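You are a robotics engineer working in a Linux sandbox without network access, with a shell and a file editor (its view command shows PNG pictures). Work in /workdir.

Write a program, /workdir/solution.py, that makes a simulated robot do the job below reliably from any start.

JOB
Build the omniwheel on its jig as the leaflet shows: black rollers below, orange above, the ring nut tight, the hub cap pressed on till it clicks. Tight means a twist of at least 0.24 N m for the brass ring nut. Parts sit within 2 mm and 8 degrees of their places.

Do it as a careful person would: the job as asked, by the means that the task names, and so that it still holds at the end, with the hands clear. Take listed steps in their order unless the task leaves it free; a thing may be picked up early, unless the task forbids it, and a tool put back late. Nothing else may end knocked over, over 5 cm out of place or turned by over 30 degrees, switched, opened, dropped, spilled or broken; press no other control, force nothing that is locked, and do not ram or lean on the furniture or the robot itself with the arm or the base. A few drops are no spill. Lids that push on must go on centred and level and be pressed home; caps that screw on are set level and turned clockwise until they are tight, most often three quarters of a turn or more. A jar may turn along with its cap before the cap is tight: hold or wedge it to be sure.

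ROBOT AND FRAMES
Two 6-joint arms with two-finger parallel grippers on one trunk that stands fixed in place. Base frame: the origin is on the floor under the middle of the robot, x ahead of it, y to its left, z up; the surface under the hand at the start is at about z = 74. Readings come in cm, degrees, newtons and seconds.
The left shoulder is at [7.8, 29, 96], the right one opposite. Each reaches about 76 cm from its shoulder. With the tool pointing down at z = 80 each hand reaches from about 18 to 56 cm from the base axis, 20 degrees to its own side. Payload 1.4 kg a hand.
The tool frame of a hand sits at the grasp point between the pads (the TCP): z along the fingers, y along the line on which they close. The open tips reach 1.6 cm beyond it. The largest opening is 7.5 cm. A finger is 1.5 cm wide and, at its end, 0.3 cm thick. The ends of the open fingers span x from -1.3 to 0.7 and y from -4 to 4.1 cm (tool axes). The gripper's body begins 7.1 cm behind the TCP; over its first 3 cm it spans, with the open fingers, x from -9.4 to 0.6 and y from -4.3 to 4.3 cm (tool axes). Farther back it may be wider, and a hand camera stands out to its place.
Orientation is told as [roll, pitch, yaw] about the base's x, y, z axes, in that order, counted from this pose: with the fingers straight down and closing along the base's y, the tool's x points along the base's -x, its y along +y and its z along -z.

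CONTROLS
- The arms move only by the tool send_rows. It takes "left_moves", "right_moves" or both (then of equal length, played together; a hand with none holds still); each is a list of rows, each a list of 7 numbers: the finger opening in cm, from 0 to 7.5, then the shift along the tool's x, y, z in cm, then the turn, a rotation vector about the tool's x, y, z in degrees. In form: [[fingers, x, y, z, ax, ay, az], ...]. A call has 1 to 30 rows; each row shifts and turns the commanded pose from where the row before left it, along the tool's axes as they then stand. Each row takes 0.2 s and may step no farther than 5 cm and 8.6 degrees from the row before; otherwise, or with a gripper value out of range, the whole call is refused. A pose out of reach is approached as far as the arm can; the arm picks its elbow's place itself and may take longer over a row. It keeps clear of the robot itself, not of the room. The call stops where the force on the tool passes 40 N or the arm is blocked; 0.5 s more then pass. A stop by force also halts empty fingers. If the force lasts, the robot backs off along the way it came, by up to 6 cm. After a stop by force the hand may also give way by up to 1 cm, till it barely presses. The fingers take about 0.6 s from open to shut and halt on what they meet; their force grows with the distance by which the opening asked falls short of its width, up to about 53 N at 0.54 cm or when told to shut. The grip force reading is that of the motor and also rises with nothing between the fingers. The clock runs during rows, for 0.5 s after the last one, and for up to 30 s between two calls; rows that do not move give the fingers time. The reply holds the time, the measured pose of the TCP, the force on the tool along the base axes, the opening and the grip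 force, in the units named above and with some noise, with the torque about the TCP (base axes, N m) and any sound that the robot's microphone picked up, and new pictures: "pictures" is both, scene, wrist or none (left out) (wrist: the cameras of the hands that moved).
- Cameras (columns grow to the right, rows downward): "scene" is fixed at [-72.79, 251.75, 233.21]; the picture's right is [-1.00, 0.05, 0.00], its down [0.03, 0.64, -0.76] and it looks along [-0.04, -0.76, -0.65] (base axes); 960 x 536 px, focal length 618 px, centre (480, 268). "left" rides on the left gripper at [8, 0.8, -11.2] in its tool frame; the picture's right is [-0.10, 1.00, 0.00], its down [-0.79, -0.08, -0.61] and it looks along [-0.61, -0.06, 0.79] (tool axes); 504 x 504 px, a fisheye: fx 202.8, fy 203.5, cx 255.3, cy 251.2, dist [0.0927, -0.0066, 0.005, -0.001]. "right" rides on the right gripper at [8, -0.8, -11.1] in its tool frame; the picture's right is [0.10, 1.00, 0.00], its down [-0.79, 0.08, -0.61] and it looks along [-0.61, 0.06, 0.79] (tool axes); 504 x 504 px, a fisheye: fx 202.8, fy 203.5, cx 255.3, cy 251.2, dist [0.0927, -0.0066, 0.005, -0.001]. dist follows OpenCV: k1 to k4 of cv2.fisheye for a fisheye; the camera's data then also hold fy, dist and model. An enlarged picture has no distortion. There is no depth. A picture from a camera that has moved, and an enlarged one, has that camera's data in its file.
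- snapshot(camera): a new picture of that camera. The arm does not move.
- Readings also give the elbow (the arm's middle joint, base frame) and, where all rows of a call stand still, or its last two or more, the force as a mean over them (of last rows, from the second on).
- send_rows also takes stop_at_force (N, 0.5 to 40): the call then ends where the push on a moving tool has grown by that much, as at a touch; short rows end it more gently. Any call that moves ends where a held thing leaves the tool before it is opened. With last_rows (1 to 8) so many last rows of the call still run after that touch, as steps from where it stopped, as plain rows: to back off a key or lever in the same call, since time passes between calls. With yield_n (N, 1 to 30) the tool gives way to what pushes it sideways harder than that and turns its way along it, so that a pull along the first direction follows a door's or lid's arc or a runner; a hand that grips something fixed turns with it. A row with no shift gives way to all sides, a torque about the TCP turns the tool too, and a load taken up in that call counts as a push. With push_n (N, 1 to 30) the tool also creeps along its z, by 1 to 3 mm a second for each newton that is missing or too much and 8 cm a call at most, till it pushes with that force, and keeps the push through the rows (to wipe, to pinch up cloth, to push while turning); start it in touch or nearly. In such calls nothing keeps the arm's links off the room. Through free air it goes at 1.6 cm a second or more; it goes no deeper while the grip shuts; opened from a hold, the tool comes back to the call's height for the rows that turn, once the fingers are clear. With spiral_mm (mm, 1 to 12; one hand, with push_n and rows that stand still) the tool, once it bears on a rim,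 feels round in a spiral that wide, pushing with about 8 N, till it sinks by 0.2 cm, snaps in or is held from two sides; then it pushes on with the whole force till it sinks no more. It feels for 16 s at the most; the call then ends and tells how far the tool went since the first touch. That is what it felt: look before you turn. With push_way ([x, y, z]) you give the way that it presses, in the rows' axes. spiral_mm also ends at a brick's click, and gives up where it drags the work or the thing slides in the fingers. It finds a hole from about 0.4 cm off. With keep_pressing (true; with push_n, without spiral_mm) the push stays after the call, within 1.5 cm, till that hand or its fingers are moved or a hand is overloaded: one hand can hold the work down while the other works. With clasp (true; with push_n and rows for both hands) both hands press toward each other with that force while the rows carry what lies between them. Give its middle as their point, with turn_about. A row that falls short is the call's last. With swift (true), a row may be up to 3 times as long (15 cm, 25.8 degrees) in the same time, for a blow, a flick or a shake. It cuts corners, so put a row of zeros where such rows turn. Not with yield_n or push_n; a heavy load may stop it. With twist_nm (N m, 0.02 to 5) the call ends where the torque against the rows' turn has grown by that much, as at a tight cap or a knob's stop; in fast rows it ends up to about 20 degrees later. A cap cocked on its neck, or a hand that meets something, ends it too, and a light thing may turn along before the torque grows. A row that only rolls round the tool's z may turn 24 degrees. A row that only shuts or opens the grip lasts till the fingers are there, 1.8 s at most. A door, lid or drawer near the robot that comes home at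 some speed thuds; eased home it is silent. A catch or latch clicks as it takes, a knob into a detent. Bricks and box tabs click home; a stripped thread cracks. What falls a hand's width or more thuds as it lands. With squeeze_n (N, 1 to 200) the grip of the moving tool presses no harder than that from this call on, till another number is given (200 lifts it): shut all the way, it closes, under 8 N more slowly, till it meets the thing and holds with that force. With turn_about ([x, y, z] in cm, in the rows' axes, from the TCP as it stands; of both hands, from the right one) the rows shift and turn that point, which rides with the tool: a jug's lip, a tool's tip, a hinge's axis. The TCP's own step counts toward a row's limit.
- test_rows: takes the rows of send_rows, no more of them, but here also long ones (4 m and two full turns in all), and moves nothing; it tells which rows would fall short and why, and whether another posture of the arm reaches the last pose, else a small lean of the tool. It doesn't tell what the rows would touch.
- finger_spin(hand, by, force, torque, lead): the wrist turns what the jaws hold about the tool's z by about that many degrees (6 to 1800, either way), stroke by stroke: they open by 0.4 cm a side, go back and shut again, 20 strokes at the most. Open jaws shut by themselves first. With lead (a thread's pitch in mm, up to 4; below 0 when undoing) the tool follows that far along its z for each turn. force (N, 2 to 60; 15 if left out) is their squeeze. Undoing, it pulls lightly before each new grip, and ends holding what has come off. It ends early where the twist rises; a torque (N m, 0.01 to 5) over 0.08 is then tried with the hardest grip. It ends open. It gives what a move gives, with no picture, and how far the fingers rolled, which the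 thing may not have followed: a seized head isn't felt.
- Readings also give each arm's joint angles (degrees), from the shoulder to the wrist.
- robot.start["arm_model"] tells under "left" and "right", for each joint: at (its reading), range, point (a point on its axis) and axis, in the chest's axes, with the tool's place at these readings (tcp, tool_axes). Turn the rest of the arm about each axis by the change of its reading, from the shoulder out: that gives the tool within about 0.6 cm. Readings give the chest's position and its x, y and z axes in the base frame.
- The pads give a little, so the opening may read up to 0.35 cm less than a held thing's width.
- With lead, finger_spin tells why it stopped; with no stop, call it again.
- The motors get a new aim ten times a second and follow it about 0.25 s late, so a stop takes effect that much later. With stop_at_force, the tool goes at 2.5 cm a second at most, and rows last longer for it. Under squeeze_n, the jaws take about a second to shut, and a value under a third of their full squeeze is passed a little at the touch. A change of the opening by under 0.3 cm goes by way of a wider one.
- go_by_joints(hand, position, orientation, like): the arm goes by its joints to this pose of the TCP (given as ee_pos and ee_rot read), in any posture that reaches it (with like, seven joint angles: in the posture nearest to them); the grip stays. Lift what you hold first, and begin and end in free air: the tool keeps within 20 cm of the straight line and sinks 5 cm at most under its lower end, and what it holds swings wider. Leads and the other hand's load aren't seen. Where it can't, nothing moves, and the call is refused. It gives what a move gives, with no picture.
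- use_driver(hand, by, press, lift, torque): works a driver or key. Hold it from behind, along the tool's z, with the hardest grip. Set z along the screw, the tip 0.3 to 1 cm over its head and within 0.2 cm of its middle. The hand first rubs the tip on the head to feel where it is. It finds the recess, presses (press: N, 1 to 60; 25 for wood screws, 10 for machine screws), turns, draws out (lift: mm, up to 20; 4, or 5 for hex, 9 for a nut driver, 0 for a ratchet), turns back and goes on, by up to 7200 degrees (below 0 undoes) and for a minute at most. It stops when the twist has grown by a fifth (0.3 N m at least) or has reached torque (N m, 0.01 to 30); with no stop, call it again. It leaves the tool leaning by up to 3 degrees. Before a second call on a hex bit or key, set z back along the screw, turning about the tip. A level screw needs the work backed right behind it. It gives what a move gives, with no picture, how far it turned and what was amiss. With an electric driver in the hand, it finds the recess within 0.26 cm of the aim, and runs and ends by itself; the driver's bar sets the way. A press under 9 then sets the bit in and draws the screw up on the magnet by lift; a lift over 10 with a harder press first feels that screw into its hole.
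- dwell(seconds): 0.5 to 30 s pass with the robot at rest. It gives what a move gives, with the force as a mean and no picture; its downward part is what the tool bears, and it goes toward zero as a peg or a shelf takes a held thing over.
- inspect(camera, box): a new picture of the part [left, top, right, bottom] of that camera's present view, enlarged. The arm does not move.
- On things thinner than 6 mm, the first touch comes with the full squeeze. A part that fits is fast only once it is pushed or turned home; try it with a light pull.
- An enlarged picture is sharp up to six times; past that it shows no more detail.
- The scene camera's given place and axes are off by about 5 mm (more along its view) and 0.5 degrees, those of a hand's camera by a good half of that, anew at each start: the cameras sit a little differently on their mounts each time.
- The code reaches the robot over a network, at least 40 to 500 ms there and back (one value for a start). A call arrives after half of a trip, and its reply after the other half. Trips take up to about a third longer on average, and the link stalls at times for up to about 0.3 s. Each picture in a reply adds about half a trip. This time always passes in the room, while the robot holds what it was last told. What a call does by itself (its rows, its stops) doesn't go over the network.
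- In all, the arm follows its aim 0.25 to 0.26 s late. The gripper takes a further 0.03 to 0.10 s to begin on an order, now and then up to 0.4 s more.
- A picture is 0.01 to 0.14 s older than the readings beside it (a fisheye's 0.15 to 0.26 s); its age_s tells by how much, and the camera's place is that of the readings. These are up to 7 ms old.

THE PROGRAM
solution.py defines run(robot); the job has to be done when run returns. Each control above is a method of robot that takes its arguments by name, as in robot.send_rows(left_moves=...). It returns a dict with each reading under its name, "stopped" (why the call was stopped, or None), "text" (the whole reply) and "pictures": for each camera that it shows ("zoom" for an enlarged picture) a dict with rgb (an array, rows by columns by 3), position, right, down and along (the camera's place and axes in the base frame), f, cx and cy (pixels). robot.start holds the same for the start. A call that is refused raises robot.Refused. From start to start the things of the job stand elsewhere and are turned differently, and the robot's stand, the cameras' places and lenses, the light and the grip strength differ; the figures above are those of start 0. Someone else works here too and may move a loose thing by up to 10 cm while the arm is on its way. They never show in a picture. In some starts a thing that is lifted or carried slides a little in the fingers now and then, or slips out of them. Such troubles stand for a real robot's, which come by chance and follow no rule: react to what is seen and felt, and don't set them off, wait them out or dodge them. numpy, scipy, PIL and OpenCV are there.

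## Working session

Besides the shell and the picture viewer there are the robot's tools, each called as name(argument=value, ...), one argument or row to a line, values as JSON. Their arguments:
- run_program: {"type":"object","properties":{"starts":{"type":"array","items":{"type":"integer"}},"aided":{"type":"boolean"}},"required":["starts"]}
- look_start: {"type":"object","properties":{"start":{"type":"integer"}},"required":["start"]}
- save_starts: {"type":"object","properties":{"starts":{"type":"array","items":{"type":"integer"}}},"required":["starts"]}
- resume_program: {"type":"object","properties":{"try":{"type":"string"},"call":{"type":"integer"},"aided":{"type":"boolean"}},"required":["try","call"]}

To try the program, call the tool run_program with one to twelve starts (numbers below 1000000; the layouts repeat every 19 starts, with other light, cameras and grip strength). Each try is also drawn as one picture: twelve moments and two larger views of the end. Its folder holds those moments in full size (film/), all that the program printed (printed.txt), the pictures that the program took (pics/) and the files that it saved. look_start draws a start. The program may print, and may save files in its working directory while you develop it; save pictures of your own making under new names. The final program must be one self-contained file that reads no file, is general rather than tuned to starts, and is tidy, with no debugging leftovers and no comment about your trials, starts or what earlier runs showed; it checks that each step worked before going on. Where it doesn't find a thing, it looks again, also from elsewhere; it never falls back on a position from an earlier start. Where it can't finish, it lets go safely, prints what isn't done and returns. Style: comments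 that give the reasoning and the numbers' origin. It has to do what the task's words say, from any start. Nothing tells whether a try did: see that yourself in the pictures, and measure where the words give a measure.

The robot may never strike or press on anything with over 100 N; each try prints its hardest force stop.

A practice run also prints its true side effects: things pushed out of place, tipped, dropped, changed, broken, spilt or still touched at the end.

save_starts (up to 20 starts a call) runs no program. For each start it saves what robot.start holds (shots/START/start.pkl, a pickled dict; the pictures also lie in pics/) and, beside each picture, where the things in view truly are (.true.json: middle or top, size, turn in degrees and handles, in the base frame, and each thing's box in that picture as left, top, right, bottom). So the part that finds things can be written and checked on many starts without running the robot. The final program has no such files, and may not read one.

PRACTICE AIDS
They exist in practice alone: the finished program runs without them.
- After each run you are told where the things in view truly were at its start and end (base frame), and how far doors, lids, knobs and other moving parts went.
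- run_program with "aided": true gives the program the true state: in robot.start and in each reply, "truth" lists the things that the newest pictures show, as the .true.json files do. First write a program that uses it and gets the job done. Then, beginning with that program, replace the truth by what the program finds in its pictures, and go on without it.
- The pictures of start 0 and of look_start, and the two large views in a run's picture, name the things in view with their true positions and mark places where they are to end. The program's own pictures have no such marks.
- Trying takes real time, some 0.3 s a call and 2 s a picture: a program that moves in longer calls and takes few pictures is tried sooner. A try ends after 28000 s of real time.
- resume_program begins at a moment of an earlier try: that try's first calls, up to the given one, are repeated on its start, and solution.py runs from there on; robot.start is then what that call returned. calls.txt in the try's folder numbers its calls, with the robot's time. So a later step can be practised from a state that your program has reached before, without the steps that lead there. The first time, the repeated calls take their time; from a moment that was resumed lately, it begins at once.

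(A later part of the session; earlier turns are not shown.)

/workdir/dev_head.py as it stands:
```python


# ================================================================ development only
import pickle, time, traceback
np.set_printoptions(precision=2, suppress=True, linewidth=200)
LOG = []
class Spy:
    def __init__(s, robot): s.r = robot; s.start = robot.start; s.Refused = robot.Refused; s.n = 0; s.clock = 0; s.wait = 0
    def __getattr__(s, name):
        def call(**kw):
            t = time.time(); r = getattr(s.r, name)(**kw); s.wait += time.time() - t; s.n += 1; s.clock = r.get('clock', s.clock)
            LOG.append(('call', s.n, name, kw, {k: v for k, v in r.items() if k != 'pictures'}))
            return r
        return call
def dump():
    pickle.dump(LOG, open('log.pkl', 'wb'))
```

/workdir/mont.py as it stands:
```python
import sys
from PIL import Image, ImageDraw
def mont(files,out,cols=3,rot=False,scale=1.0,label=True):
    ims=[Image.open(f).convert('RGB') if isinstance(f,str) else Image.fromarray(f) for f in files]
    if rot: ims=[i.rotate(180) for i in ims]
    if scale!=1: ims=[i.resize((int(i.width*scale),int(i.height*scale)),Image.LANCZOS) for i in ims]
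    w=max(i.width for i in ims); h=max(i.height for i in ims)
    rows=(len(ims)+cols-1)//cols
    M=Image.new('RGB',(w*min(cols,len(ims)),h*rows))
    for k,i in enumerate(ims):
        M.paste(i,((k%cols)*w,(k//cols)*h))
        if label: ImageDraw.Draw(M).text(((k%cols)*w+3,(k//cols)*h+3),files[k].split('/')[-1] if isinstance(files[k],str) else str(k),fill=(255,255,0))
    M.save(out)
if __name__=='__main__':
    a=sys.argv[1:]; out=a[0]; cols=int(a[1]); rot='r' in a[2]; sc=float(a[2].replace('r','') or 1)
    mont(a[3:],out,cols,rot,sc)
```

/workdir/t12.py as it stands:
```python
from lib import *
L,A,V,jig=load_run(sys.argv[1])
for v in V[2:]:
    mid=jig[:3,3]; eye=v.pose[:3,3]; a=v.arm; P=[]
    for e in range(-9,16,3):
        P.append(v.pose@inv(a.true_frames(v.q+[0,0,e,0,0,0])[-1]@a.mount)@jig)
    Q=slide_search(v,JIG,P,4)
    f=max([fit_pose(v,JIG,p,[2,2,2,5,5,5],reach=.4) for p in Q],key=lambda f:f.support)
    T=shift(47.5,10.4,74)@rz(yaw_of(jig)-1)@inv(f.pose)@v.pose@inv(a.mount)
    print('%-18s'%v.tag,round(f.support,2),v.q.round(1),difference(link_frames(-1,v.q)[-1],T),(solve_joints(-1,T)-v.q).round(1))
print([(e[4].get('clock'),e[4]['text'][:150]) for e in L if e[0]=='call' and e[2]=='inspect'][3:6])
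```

run_program(
  starts=[30,0,23],
)

```text
start 30: the program ran to its end; ended at 282 s after 144 calls; force stops 0; side effects: none; picture: runs/012_start30/film.png
truly, at the start (base frame, cm): wheel hub middle [39.2, 18.4, 78.2], turned 170.0 degrees; grey lower disc middle [64.6, 34.4, 74.6], turned -86.0 degrees; white middle disc middle [60.3, 19.4, 75.1], turned -86.0 degrees; blue top disc middle [58.7, -3.7, 75.3], turned -179.0 degrees; black barrel roller middle [55.6, 37.8, 75.0], turned -110.0 degrees; black barrel roller middle [70.1, 11.4, 75.0], turned -47.0 degrees; black barrel roller middle [47.0, 14.0, 75.8], turned 29.0 degrees; black barrel roller middle [39.0, 41.5, 75.0], turned 88.0 degrees; black barrel roller middle [56.0, 31.2, 75.0], turned -139.0 degrees; black barrel roller middle [64.5, 9.0, 75.0], turned -100.0 degrees; orange barrel roller middle [37.7, -10.6, 75.0], turned 159.0 degrees; orange barrel roller middle [62.0, -27.8, 75.0], turned 173.0 degrees; orange barrel roller middle [55.4, -21.9, 75.0], turned 102.0 degrees; orange barrel roller middle [58.3, 8.9, 75.0], turned -133.0 degrees; orange barrel roller middle [60.1, -12.8, 75.0], turned -90.0 degrees; brass ring nut middle [49.9, -25.1, 74.4], turned 95.0 degrees
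truly, at the end (base frame, cm): wheel hub middle [39.2, 18.4, 78.2], turned 170.0 degrees; grey lower disc middle [64.6, 34.4, 74.6], turned -86.0 degrees; white middle disc middle [60.3, 19.4, 75.1], turned -86.0 degrees; blue top disc middle [58.7, -3.7, 75.3], turned -179.0 degrees; black barrel roller middle [55.6, 37.8, 75.0], turned -110.0 degrees; black barrel roller middle [70.1, 11.4, 75.0], turned -47.0 degrees; black barrel roller middle [47.0, 14.0, 75.8], turned 29.0 degrees; black barrel roller middle [39.0, 41.5, 75.0], turned 88.0 degrees; black barrel roller middle [56.0, 31.2, 75.0], turned -139.0 degrees; black barrel roller middle [64.5, 9.0, 75.0], turned -100.0 degrees; orange barrel roller middle [68.7, -2.9, 75.0], turned 41.0 degrees; orange barrel roller middle [37.7, -10.6, 75.0], turned 159.0 degrees; orange barrel roller middle [62.0, -27.8, 75.0], turned 173.0 degrees; orange barrel roller middle [55.4, -21.9, 75.0], turned 102.0 degrees; orange barrel roller middle [58.3, 8.9, 75.0], turned -133.0 degrees; orange barrel roller middle [60.1, -12.8, 75.0], turned -90.0 degrees
left fingers 0.79 [-0.16 -0.06 -0.22 -0.24 -0.18  0.01]
jig 0.75 [46.68 10.75 73.03] [ 0.    0.   -0.97  0.85  3.13 -0.02]
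right fingers 0.83 [ 0.3   0.07 -0.04 -0.23 -0.23  0.26]
jig 0.81 [44.39  7.64 71.12] [-2.29 -3.11 -2.88 -2.75  8.37 -0.12]

start 0: the program ran to its end; ended at 249 s after 144 calls; force stops 0; side effects: none; picture: runs/012_start0/film.png
truly, at the start (base frame, cm): wheel hub middle [60.4, 8.2, 78.2], turned -154.0 degrees; grey lower disc middle [74.6, 32.0, 74.6], turned -1.0 degrees; white middle disc middle [60.3, 24.7, 75.1], turned 103.0 degrees; blue top disc middle [60.0, -1.3, 75.3], turned -87.0 degrees; black barrel roller middle [35.8, 6.2, 75.0], turned 169.0 degrees; black barrel roller middle [59.1, 36.0, 75.0], turned -117.0 degrees; black barrel roller middle [52.9, 11.5, 75.8], turned -1.0 degrees; black barrel roller middle [58.8, 15.4, 75.0], turned 119.0 degrees; black barrel roller middle [57.5, 41.9, 75.0], turned -35.0 degrees; orange barrel roller middle [70.1, -1.9, 75.0], turned -172.0 degrees; orange barrel roller middle [51.3, -28.9, 75.0], turned 74.0 degrees; orange barrel roller middle [57.0, -17.2, 75.0], turned -19.0 degrees; orange barrel roller middle [33.8, -14.8, 75.0], turned -138.0 degrees; orange barrel roller middle [59.0, -27.6, 75.0], turned 57.0 degrees; orange barrel roller middle [38.8, 10.9, 75.0], turned -120.0 degrees; brass ring nut middle [50.1, -19.3, 74.4], turned -64.0 degrees
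truly, at the end (base frame, cm): wheel hub middle [60.4, 8.2, 78.2], turned -154.0 degrees; grey lower disc middle [74.6, 32.0, 74.6], turned -1.0 degrees; white middle disc middle [60.3, 24.7, 75.1], turned 103.0 degrees; blue top disc middle [60.0, -1.3, 75.3], turned -87.0 degrees; black barrel roller middle [35.8, 6.2, 75.0], turned 169.0 degrees; black barrel roller middle [59.1, 36.0, 75.0], turned -117.0 degrees; black barrel roller middle [52.9, 11.5, 75.8], turned -1.0 degrees; black barrel roller middle [58.8, 15.4, 75.0], turned 119.0 degrees; black barrel roller middle [46.3, -0.6, 75.0], turned -13.0 degrees; black barrel roller middle [57.5, 41.9, 75.0], turned -35.0 degrees; orange barrel roller middle [70.1, -1.9, 75.0], turned -172.0 degrees; orange barrel roller middle [51.3, -28.9, 75.0], turned 74.0 degrees; orange barrel roller middle [57.0, -17.2, 75.0], turned -19.0 degrees; orange barrel roller middle [33.8, -14.8, 75.0], turned -138.0 degrees; orange barrel roller middle [59.0, -27.6, 75.0], turned 57.0 degrees; orange barrel roller middle [38.8, 10.9, 75.0], turned -120.0 degrees
left fingers 0.84 [-0.16  0.02 -0.24 -0.27 -0.73  0.26]
jig 0.74 [47.09 10.07 73.35] [ 0.    0.   -0.65  0.29  1.86 -0.01]
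right fingers 0.79 [ 0.18  0.1  -0.08  0.04 -0.57  0.03]
jig 0.76 [49.35 11.98 75.31] [ 2.26  1.9   1.31  2.36 -2.85 -3.7 ]

start 23: the program ran to its end; ended at 236 s after 144 calls; force stops 0; side effects: none; picture: runs/012_start23/film.png
truly, at the start (base frame, cm): wheel hub middle [63.7, -18.9, 78.2], turned -167.0 degrees; grey lower disc middle [69.9, 31.8, 74.6], turned -137.0 degrees; white middle disc middle [62.9, 14.6, 75.1], turned -83.0 degrees; blue top disc middle [64.3, -4.7, 75.3], turned -98.0 degrees; black barrel roller middle [37.0, 24.1, 75.0], turned 28.0 degrees; black barrel roller middle [56.1, 4.2, 75.0], turned -118.0 degrees; black barrel roller middle [36.8, 7.9, 75.0], turned -77.0 degrees; black barrel roller middle [45.1, 20.0, 75.4], turned -83.0 degrees; black barrel roller middle [39.1, 14.3, 75.0], turned -56.0 degrees; black barrel roller middle [39.3, -1.9, 75.0], turned 83.0 degrees; orange barrel roller middle [33.0, -4.4, 75.0], turned -1.0 degrees; orange barrel roller middle [57.6, -26.7, 75.0], turned 15.0 degrees; orange barrel roller middle [32.0, -22.8, 75.0], turned 126.0 degrees; orange barrel roller middle [44.7, -3.3, 75.8], turned 61.0 degrees; orange barrel roller middle [53.2, -32.0, 75.0], turned -17.0 degrees; orange barrel roller middle [39.9, -8.8, 75.0], turned -31.0 degrees
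truly, at the end (base frame, cm): wheel hub middle [63.7, -18.9, 78.2], turned -167.0 degrees; grey lower disc middle [69.9, 31.8, 74.6], turned -137.0 degrees; white middle disc middle [62.9, 14.6, 75.1], turned -83.0 degrees; blue top disc middle [64.3, -4.7, 75.3], turned -98.0 degrees; black barrel roller middle [37.0, 24.1, 75.0], turned 28.0 degrees; black barrel roller middle [56.1, 4.2, 75.0], turned -118.0 degrees; black barrel roller middle [36.8, 7.9, 75.0], turned -77.0 degrees; black barrel roller middle [45.1, 20.0, 75.4], turned -83.0 degrees; black barrel roller middle [39.1, 14.3, 75.0], turned -56.0 degrees; black barrel roller middle [39.3, -1.9, 75.0], turned 83.0 degrees; orange barrel roller middle [33.0, -4.4, 75.0], turned -1.0 degrees; orange barrel roller middle [57.6, -26.7, 75.0], turned 15.0 degrees; orange barrel roller middle [32.0, -22.8, 75.0], turned 126.0 degrees; orange barrel roller middle [44.7, -3.3, 75.8], turned 61.0 degrees; orange barrel roller middle [53.2, -32.0, 75.0], turned -17.0 degrees; orange barrel roller middle [39.9, -8.8, 75.0], turned -31.0 degrees
left fingers 0.82 [ 0.    0.15 -0.25  0.16 -0.71 -0.09]
jig 0.82 [48.03 -0.94 74.04] [ 0.    0.    0.04 -1.14 -0.53 -0.01]
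right fingers 0.81 [ 0.01  0.09 -0.15 -0.41 -0.61 -0.26]
jig 0.71 [48.84  1.54 74.59] [ 0.8   2.48  0.59  2.48 -1.67 -1.76]
```

```bash
cd /workdir && ls && wc -l src/*.py lib.py dev_head.py x4.py t12.py && cat src/a_geometry.py src/f_arm.py src/g_cell.py
```

```text
base.py
dev_head.py
dims.py
lib.py
mont.py
my
pics
runs
shots
solution.py
src
start0
t1.py
t10.py
t11.py
t12.py
t2.py
t3.py
t4.py
t5.py
t6.py
t7.py
t8.py
t9.py
x1.py
x2.py
x3.py
x4.py
   77 src/a_geometry.py
  178 src/b_shapes.py
   39 src/c_parts.py
   29 src/c_zhand.py
  170 src/d_vision.py
   75 src/e_colours.py
  232 src/f_arm.py
   30 src/g_cell.py
   36 lib.py
   16 dev_head.py
   46 x4.py
   11 t12.py
  939 total
import cv2
import numpy as np
from scipy.spatial.transform import Rotation

TABLE_Z = 74.0


# ---------------------------------------------------------------- poses (4 x 4, cm, degrees)

def shift(x=0.0, y=0.0, z=0.0):
    pose = np.eye(4)
    pose[:3, 3] = x, y, z
    return pose


def _turn(i, j, degrees):
    pose = np.eye(4)
    c, s = np.cos(np.radians(degrees)), np.sin(np.radians(degrees))
    pose[i, i], pose[i, j], pose[j, i], pose[j, j] = c, -s, s, c
    return pose


def rx(degrees):
    return _turn(1, 2, degrees)


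def ry(degrees):
    return _turn(2, 0, degrees)


def rz(degrees):
    return _turn(0, 1, degrees)


def inv(pose):
    out = np.eye(4)
    out[:3, :3] = pose[:3, :3].T
    out[:3, 3] = -pose[:3, 3] @ pose[:3, :3]
    return out


def apply(pose, points):
    return np.asarray(points, float) @ pose[:3, :3].T + pose[:3, 3]


def nudged(pose, step):
    """The pose shifted by step[:3] and turned about its own origin by step[3:], in outer axes."""
    out = pose.copy()
    out[:3, :3] = cv2.Rodrigues(np.radians(np.asarray(step[3:], float)))[0] @ pose[:3, :3]
    out[:3, 3] += step[:3]
    return out


def difference(start, goal):
    """The step for which nudged(start, step) is the goal."""
    turn = Rotation.from_matrix(goal[:3, :3] @ start[:3, :3].T).as_rotvec(degrees=True)
    return np.r_[goal[:3, 3] - start[:3, 3], turn]


def norm(vectors):
    return np.linalg.norm(vectors, axis=-1)


def unit(vectors):
    return vectors / np.maximum(norm(vectors), 1e-9)[..., None]


def yaw_of(pose):
    return np.degrees(np.arctan2(pose[1, 0], pose[0, 0]))


def tilt_of(pose):
    return np.degrees(np.arccos(np.clip(pose[2, 2], -1, 1)))


def wrapped(angle, period=360.0):
    return (angle + period / 2) % period - period / 2


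# ---------------------------------------------------------------- the arms

DOWN = np.diag([-1.0, 1.0, -1.0, 1.0])      # the tool with roll, pitch and yaw at zero
# Joint ranges and link lengths are those of the robot's arm model. The elbow is straight at 14 degrees,
# so its range here begins a little past that.
JOINT_RANGE = np.array([[-148, 173], [-88, 118], [19, 175], [-88, 88], [2, 178], [-118, 118]])
UPPER_ARM, FOREARM, FOREARM_RISE, WRIST_LINK = 26.4, 24.5, 6.0, 7.4
WRIST_TO_TOOL = ry(90) @ shift(4.4, 0, 16.63)
# Rough masses (link, kg, centre): they only have to tell how a joint's load changes with the posture.
LINK_MASSES = [(1, 1.3, [0, 0, 13]), (2, 0.9, [12, 0, 5]), (3, 0.45, [5, 0, 5]), (4, 0.35, [2, 0, 0]),
               (5, 0.7, [8, 0, -0.7])]
BASE_PLAY = 0.14    # the first joint carries no weight, so it trails its motor by this many degrees
# The arm's errors: base pose (6), joint offsets (6), give in degrees per N m (6), pose of the hand on the wrist (6).
USUAL_ERRORS = np.r_[np.zeros(12), 0, 0.03, 0.03, 0.8, 1.4, 0, np.zeros(6)]
ERROR_SPREAD = np.r_[2, 2, 2, 1, 1, 4, 0.01, 2, 2, 4, 4, 4, 0.01, 0.1, 0.1, 0.5, 0.5, 0.5, [0.1] * 3, [0.3] * 3]


def link_frames(side, joints):
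    """The frames after each joint, and the tool's. side: 1 left, -1 right."""
    frames = [shift(6, 30 * side, 96) @ rz(-side * joints[0])]
    for link in (shift(2) @ ry(joints[1]), shift(z=UPPER_ARM) @ ry(joints[2] - 90),
                 shift(FOREARM, 0, FOREARM_RISE) @ ry(joints[3]), shift(WRIST_LINK) @ rz(side * (joints[4] - 90)),
                 rx(-side * joints[5]), WRIST_TO_TOOL):
        frames.append(frames[-1] @ link)
    return np.array(frames)


def joint_axes(side, frames):
    return frames[range(6), :3, [2, 1, 1, 1, 2, 0]] * np.array([-side, 1, 1, 1, side, -side])[:, None]


def joint_loads(side, joints):
    frames = link_frames(side, joints)
    moments = np.zeros((6, 3))
    for link, mass, centre in LINK_MASSES:
        levers = apply(frames[link], centre) - frames[:link + 1, :3, 3]
        moments[:link + 1, :2] += 0.0981 * mass * levers[:, 1::-1] * [-1, 1]
    return (moments * joint_axes(side, frames)).sum(1)


def solve_joints(side, tools):
    """The inverse of link_frames for one or many tool poses. Out of reach, the elbow comes out straight."""
    wrist = tools @ inv(WRIST_TO_TOOL)
    x, y, z = np.moveaxis(wrist[..., :3, 3] - [6, 30 * side, 96], -1, 0)
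    heading = np.arctan2(y, x)
    c, s = np.cos(heading)[..., None], np.sin(heading)[..., None]
    ahead, aside = c * wrist[..., 0, :] + s * wrist[..., 1, :], c * wrist[..., 1, :] - s * wrist[..., 0, :]
    dip = np.arctan2(-wrist[..., 2, 0], ahead[..., 0])
    swing, roll = np.arcsin(np.clip(aside[..., 0], -1, 1)), np.arctan2(-aside[..., 2], aside[..., 1])
    out, up = np.hypot(x, y) - 2 - WRIST_LINK * np.cos(dip), z + WRIST_LINK * np.sin(dip)
    span, forearm = np.hypot(out, up), np.hypot(FOREARM, FOREARM_RISE)

    def corner(a, b, opposite):
        return np.arccos(np.clip((a ** 2 + b ** 2 - opposite ** 2) / (2 * a * b), -1, 1))

    shoulder = np.arctan2(out, up) - corner(span, UPPER_ARM, forearm)
    elbow = np.pi - corner(UPPER_ARM, forearm, span) + np.arctan2(FOREARM_RISE, FOREARM)
    return np.degrees(np.stack([-side * heading, shoulder, elbow, dip + np.pi / 2 - shoulder - elbow,
                                np.pi / 2 + side * swing, -side * roll], -1))


def joint_room(joints):
    """Degrees to the nearest end of a joint's range."""
    return np.minimum(joints - JOINT_RANGE[:, 0], JOINT_RANGE[:, 1] - joints).min(-1)


def camera_pose(picture):
    pose = shift(*picture["position"])
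    pose[:3, :3] = Rotation.from_matrix(np.c_[picture["right"], picture["down"], picture["along"]]).as_matrix()
    return pose


class Arm:
    """One arm. Poses are true ones, as far as the arm has learnt its errors; joints are the motors' readings."""

    def __init__(self, robot, name):
        self.robot, self.name, self.side = robot, name, 1 if name == "left" else -1
        self.base = np.array([6, 30 * self.side, 96])
        self.errors, self.sightings = USUAL_ERRORS.copy(), []
        self.joints, self.slack, self.opening, self.mat = None, 0.0, 7.5, None
        self.read(robot.start)
        self.lens = robot.start["pictures"][name]
        self.told_mount = inv(link_frames(self.side, self.joints)[-1]) @ camera_pose(self.lens)
        self.mount = self.told_mount

    # ---- where the tool is

    def read(self, reply):
        # The joint angles give the finer orientation, the tool's reading the finer position.
        told = link_frames(self.side, np.delete(reply[self.name + "_joint angles"], 2))[-1]
        told[:3, 3] = reply[self.name + "_ee_pos"]
        self.pass_through(solve_joints(self.side, told))
        self.gap = reply[self.name + "_finger_gap"]
        self.force = np.array(reply[self.name + "_wrist_force"])
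        self.torque = np.array(reply[self.name + "_ft_torque"])
        return reply

    def pass_through(self, joints):
        if self.joints is not None:
            self.slack = np.clip(self.slack + self.joints[0] - joints[0], -BASE_PLAY, BASE_PLAY)
        self.joints = joints

    def _ends(self):
        base = shift(*self.base)
        return nudged(base, self.errors[:6]) @ inv(base), nudged(np.eye(4), self.errors[18:])

    def _bend(self, loads):
        return self.errors[6:12] + self.errors[12:18] * loads

    def true_frames(self, joints, slack=0.0):
        base, hand = self._ends()
        bend = self._bend(joint_loads(self.side, joints)) + [slack, 0, 0, 0, 0, 0]
        frames = base @ link_frames(self.side, joints + bend)
        frames[-1] = frames[-1] @ hand
        return frames

    @property
    def pose(self):
        return self.true_frames(self.joints, self.slack)[-1]

    def joints_for(self, tools):
        """The joint readings at which the tool has this pose. Many poses share one estimate of the give."""
        base, hand = self._ends()
        bent = solve_joints(self.side, inv(base) @ tools @ inv(hand))
        joints = bent - self._bend(np.array([0, 8, 4, 0.4, 0, 0]))
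        return bent - self._bend(joint_loads(self.side, joints)) if joints.ndim == 1 else joints

    def learn(self, seen, true, weights=np.ones(6)):
        """Refits the errors, given that what this arm sees at one pose truly has the other."""
        others = [s for s in self.sightings if np.abs(s[0] - self.joints).max() > 5 or (s[-1] != weights).any()]
        self.sightings = others + [(self.joints, self.slack, inv(self.pose) @ seen, true, weights)]
        for _ in range(4 if len(self.sightings) < 10 else 1):
            matrix, vector = np.diag(ERROR_SPREAD ** -2), (USUAL_ERRORS - self.errors) / ERROR_SPREAD ** 2
            for joints, slack, in_tool, goal, weight in self.sightings:
                frames = self.true_frames(joints, slack)
                there, tool_axes = frames[-1] @ in_tool, frames[-1, :3, :3].T

                def turns(axes, pivots):
                    return np.c_[np.radians(np.cross(axes, there[:3, 3] - pivots)), axes]

                by_joint = turns(joint_axes(self.side, frames), frames[:6, :3, 3])
                slopes = np.vstack([np.eye(3, 6), turns(np.eye(3), self.base), by_joint,
                                    by_joint * joint_loads(self.side, joints)[:, None],
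                                    tool_axes @ np.eye(3, 6), turns(tool_axes, frames[-1, :3, 3])])
                # What the model leaves unexplained is about 0.7 mm and 0.2 degrees; far more counts for less.
                miss, scale = difference(there, goal), weight / np.repeat([0.07, 0.2], 3)
                scale = scale ** 2 / np.sqrt(1 + (norm(miss * scale) / 5) ** 2)
                matrix, vector = matrix + slopes * scale @ slopes.T, vector + slopes * scale @ miss
            self.errors = self.errors + np.linalg.solve(matrix, vector)

    # ---- pictures

    def _view(self, picture):
        self.pass_through(solve_joints(self.side, camera_pose(picture) @ inv(self.told_mount)))
        tool = self.pose
        return View(picture, tool @ self.mount, hand_bodies(tool, self.gap))

    def wide_view(self):
        view = self._view(self.robot.snapshot(camera=self.name)["pictures"][self.name])
        self.mat = mat_colour(view)
        return view

    def zoom(self, *balls):
        """An enlarged picture of these balls, each a centre and a radius."""
        camera = Camera(self.lens, self.pose @ self.mount)
        rims = []
        for centre, radius in balls:
            sight = unit(centre - camera.pose[:3, 3])
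            across = unit(np.cross(sight, camera.pose[:3, 1]))
            rims.append(centre + circle(radius) @ [across, np.cross(sight, across)])
        pixels = camera.pixels(np.vstack(rims))
        half = np.clip(np.ptp(pixels, axis=0).max() / 2, camera.size[0] / 12, 150)     # sharp up to six times
        middle = np.clip((pixels.min(0) + pixels.max(0)) / 2, half, camera.size - half)
        box = [int(v) for v in (*(middle - half), *(middle + half))]
        return self._view(self.robot.inspect(camera=self.name, box=box)["pictures"]["zoom"])

    # ---- moves

    def send(self, steps, rest=0, **options):
        """Plays these shifts and turns with the present finger order, then rest rows that stand still."""
        rows = [[float(v) for v in (self.opening, *step)] for step in [*steps, *np.zeros((rest, 6))]]
        for first in range(0, len(rows), 30):
            reply = self.read(self.robot.send_rows(**{self.name + "_moves": rows[first:first + 30]}, **options))
            if reply["stopped"]:
                break
        return reply

    def follow(self, path, stride=3.5, rest=1, **options):
        """Goes through these joint readings in rows of at most stride cm."""
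        path = np.array([self.joints, *path])
        fine = np.vstack([path[:1]] + [np.linspace(a, b, int(np.abs(b - a).max() / 3) + 2)[1:]
                                       for a, b in zip(path, path[1:])])

        def steps_along(postures):
            tools = [link_frames(self.side, joints)[-1] for joints in postures]
            return np.array([difference(np.eye(4), inv(a) @ b) for a, b in zip(tools, tools[1:])])

        steps = steps_along(fine)
        effort = np.r_[0, np.cumsum(np.max([norm(steps[:, :3]) / stride, norm(steps[:, 3:]) / 8.2,
                                            np.abs(np.diff(fine, axis=0)).max(1) / 12], axis=0))]
        marks = np.linspace(0, effort[-1], int(effort[-1]) + 2)
        postures = np.stack([np.interp(marks, effort, column) for column in fine.T], 1)
        for joints in postures[1:-1]:
            if abs(joints[0] - postures[-1, 0]) > 0.4:
                self.pass_through(joints)
        return self.send(steps_along(postures), rest, **options)

    def line(self, start, goal):
        """Joint readings along the straight way between two poses."""
        way = difference(start, goal)
        count = int(max(norm(way[:3]) / 0.8, norm(way[3:]) / 4)) + 1
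        return [self.joints_for(nudged(start, way * (k + 1) / count)) for k in range(count)]

    def glide(self, goal, stride=1.5, **options):
        path = np.array(self.line(self.pose, goal))
        turn = path[-1, 0] - self.joints[0] - self.slack
        path[:, 0] += BASE_PLAY * np.sign(turn) if abs(turn) > 0.03 else -self.slack
        return self.follow(path, stride, **options)

    def settle(self, goal, within=0.05, tries=5):
        """Friction leaves the tool off its aim, so the rest of the way is ordered again until it is there."""
        for _ in range(tries):
            miss = difference(self.pose, goal)
            if norm(miss[:3]) < within and norm(miss[3:]) < 10 * within:
                break
            self.glide(goal)

    def set_fingers(self, opening, **options):
        self.opening = opening
        return self.send([], rest=1, **options)


# ---------------------------------------------------------------- the work cell

def tool_turn(heading, pitch, lean=0.0, spin=0.0):
    """The tool pointing down, then tipped forward by pitch along the heading and sideways by lean."""
    return rz(heading) @ ry(-pitch) @ rx(lean) @ rz(spin) @ DOWN


def heading_to(arm, point):
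    return np.degrees(np.arctan2(point[1] - arm.base[1], point[0] - arm.base[0]))


def with_camera_at(arm, eye, turn):
    return shift(*eye) @ turn @ shift(*-arm.mount[:3, 3])


def looking_at(arm, point, distance, pitch, lean=0.0, spin=0.0):
    """A tool pose whose camera has the point at this distance, in the part of its view clear of the fingers."""
    turn = tool_turn(heading_to(arm, point), pitch, lean, spin)
    return with_camera_at(arm, point - distance * (turn @ ry(-10))[:3, 2], turn)


# Camera x, y, z, pitch and heading for the left hand; the right one mirrors them.
SURVEY = [(34, 14, 104, 22, -25), (46, 16, 102, 33, -18), (47, 36, 102, 30, 8), (30, 34, 104, 8, 10),
          (27, 12, 102, 5, -35)]


def survey_pose(arm, x, y, z, pitch, heading):
    return with_camera_at(arm, (x, arm.side * y, z), tool_turn(arm.side * heading, pitch))
```

```bash
cd /workdir && cat lib.py dev_head.py x4.py t12.py
```

```text
import glob as _g, pickle, time, sys, os
for _f in sorted(_g.glob('/workdir/src/[a-y]_*.py')): exec(compile(open(_f).read(),_f,'exec'))
from mont import mont
np.set_printoptions(precision=2,suppress=True,linewidth=220)
def campose(c):
    T=np.eye(4); T[:3,:3]=Rotation.from_matrix(np.c_[c['right'],c['down'],c['along']]).as_matrix(); T[:3,3]=c['position']; return T
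def overlay(view,items,others=(),z=2,text=None):
    im=cv2.resize(view.rgb,None,fx=z,fy=z,interpolation=cv2.INTER_CUBIC)
    for k,(sh,T) in enumerate(items):
        e=visible_edges(view,sh,T,[b for j,b in enumerate(items) if j!=k]+list(others),most=1500)
        for u in (view.pixels(apply(T,e[:,:3]))+.5)*z-.5: cv2.circle(im,(int(u[0]*16),int(u[1]*16)),14,[(255,255,0),(255,0,255),(0,255,255),(255,0,0)][k%4],-1,cv2.LINE_AA,4)
    if text: cv2.putText(im,text,(5,40),0,0.7,(255,255,255),2)
    return im
class _R: start=pickle.load(open('/workdir/shots/0/start.pkl','rb'))
def load_run(d):
    L=pickle.load(open(d+'/log.pkl','rb')); A={}; V=[]; jig=None
    for e in L:
        if e[0]=='arm': a=A[e[1]]=Arm(_R,e[1]); a.errors,a.mount,a.sightings,jig=e[2:]
    for e in L:
        if e[0]=='view' and e[2] in A:
            a=A[e[2]]; T=a.true_frames(e[4],e[5])[-1]; v=View(e[3],T@a.mount,hand_bodies(T,e[6])); v.tag=e[1]; v.arm=a; v.q=e[4]; v.slack=e[5]; V.append(v)
    return L,A,V,jig
import json, re
def truth(layout):
    out={}
    for f in _g.glob('/workdir/shots/%d/pics/*.true.json'%layout):
        j=json.load(open(f)); j=j if isinstance(j,list) else next(v for v in j.values() if isinstance(v,list))
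        for t in j:
            if 'centre' in t: out[(t['name'],tuple(np.round(t['centre'],1)))]=t.get('yaw',0)
    for f in _g.glob('/workdir/runs/007_start%d/out.pkl'%(layout+19)):
        for c in pickle.load(open(f,'rb')):
            for t in c['truth']: out[(t['name'],tuple(np.round(t['centre'],1)))]=t.get('yaw',0)
    res=[]
    for (n,c),y in out.items():
        if not any(n==m and norm(np.array(c)-d)<.5 for m,d,_ in res): res.append((n,np.array(c),y))
    return res


# ================================================================ development only
import pickle, time, traceback
np.set_printoptions(precision=2, suppress=True, linewidth=200)
LOG = []
class Spy:
    def __init__(s, robot): s.r = robot; s.start = robot.start; s.Refused = robot.Refused; s.n = 0; s.clock = 0; s.wait = 0
    def __getattr__(s, name):
        def call(**kw):
            t = time.time(); r = getattr(s.r, name)(**kw); s.wait += time.time() - t; s.n += 1; s.clock = r.get('clock', s.clock)
            LOG.append(('call', s.n, name, kw, {k: v for k, v in r.items() if k != 'pictures'}))
            return r
        return call
def dump():
    pickle.dump(LOG, open('log.pkl', 'wb'))
def run(robot):
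    robot = Spy(robot)
    try: main(robot)
    except Exception: traceback.print_exc()
    dump()
def keep(tag, arm, view):
    LOG.append(('view', tag, arm.name, dict(rgb=view.rgb, f=view.focal[0], fy=view.focal[1], cx=view.centre[0] + .5, cy=view.centre[1] + .5, dist=view.fisheye), arm.joints, arm.slack, arm.gap))
def main(robot):
    arms = [Arm(robot, n) for n in ('left', 'right')]
    park = lambda a: shift(22, 42 * a.side, 98) @ tool_turn(35 * a.side, 10)
    go = lambda a, T: a.follow([a.joints_for(T)], rest=2)
    go(arms[1], park(arms[1]))
    jig = None
    for arm in arms:
        go(arm, shift(21, 22 * arm.side, 88) @ tool_turn(0, -22))
        pic = robot.inspect(camera=arm.name, box=[140, 140, 370, 370])['pictures']['zoom']
        two = Shape(Lofted(FINGER_SOLID.sections, shift(y=3.75)), Lofted(FINGER_SOLID.sections, MIRROR @ shift(y=3.75)))
        f = fit_pose(View(pic, arm.told_mount, [(PALM, np.eye(4))]), two, np.eye(4), [.3] * 6, reach=.5)
        arm.mount = inv(f.pose) @ arm.told_mount; print(arm.name, 'fingers', round(f.support, 2), difference(np.eye(4), f.pose))
        go(arm, survey_pose(arm, *SURVEY[0]))
        v = arm.wide_view(); keep('wide', arm, v); M = colour_masks(v, arm.mat); ok = open_sight(v)
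        d, g, s = from_above(v, [M[k] * ok for k in ('dark', 'green', 'steel')], .9)
        P = peaks(ring_mean(d, 3.5, 5) + ring_mean(g, 7.5, 9) * .5 - ring_mean(g, 0, 5) + .5 * ring_mean(s, 0, 3), 4, .5)[0]
        v = arm.zoom((P + [0, 0, 1], 9.5)); keep('jig', arm, v)
        eye = v.pose[:3, 3]
        Q = slide_search(v, JIG, [shift(*(eye + (P - eye) * k)) @ rz(y) for y in range(-90, 90, 6) for k in (.93, 1, 1.07)], 2)
        f = max([fit_pose(v, JIG, p, [2, 2, 2, 5, 5, 10], reach=.4) for p in Q], key=lambda f: f.support)
        if jig is None: jig = shift(*f.pose[:2, 3], TABLE_Z) @ rz(yaw_of(f.pose))
        print('jig', round(f.support, 2), f.pose[:3, 3], difference(jig, f.pose)); arm.learn(f.pose, jig)
        mid = jig[:3, 3] + [0, 0, 1]
        def cal(tag):
            v = arm.zoom((mid, 11.5)); keep('%s @%.1f' % (tag, robot.clock), arm, v)
        rng = np.random.default_rng(1); Q = []
        while len(Q) < 18:
            q = rng.uniform([-25, 0, 65, 0, 60, -110], [55, 60, 135, 80, 120, 110]); T = link_frames(arm.side, q)[-1]; C = T @ arm.mount
            d = unit(apply(inv(T), mid) - arm.mount[:3, 3]); al = np.degrees(np.arctan2(-d[0], d[2]))
            if T[2, 3] > 88 and C[2, 3] > 92 and T[0, 3] > 22 and C[0, 3] > 18 and T[1, 3] * arm.side > -10 and T[2, 2] < -.65 and -10 < al < 22 and abs(d[1]) < .62 and norm(C[:3, 3] - mid) < 46 and (len(Q) % 2 or q[0] < 20): Q.append(q)
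        for q in sorted(Q, key=lambda q: q[5]):
            arm.follow([q], rest=5); cal('r')
        h = -arm.side * heading_to(arm, mid)
        for e in (80, 65, 55, 47, 40, 33, 26, 40, 55, 70):
            q1 = 66 - (e - 14) / 2
            for k in (8, 8): arm.follow([np.array([h, q1, e, 160 - q1 - e, 90, 0])], rest=k, stride=1)
            cal('e%d' % e)
        LOG.append(('arm', arm.name, arm.errors, arm.mount, arm.sightings, jig))
        if arm.side > 0: go(arm, park(arm))
from lib import *
L,A,V,jig=load_run(sys.argv[1])
for v in V[2:]:
    mid=jig[:3,3]; eye=v.pose[:3,3]; a=v.arm; P=[]
    for e in range(-9,16,3):
        P.append(v.pose@inv(a.true_frames(v.q+[0,0,e,0,0,0])[-1]@a.mount)@jig)
    Q=slide_search(v,JIG,P,4)
    f=max([fit_pose(v,JIG,p,[2,2,2,5,5,5],reach=.4) for p in Q],key=lambda f:f.support)
    T=shift(47.5,10.4,74)@rz(yaw_of(jig)-1)@inv(f.pose)@v.pose@inv(a.mount)
    print('%-18s'%v.tag,round(f.support,2),v.q.round(1),difference(link_frames(-1,v.q)[-1],T),(solve_joints(-1,T)-v.q).round(1))
print([(e[4].get('clock'),e[4]['text'][:150]) for e in L if e[0]=='call' and e[2]=='inspect'][3:6])
```

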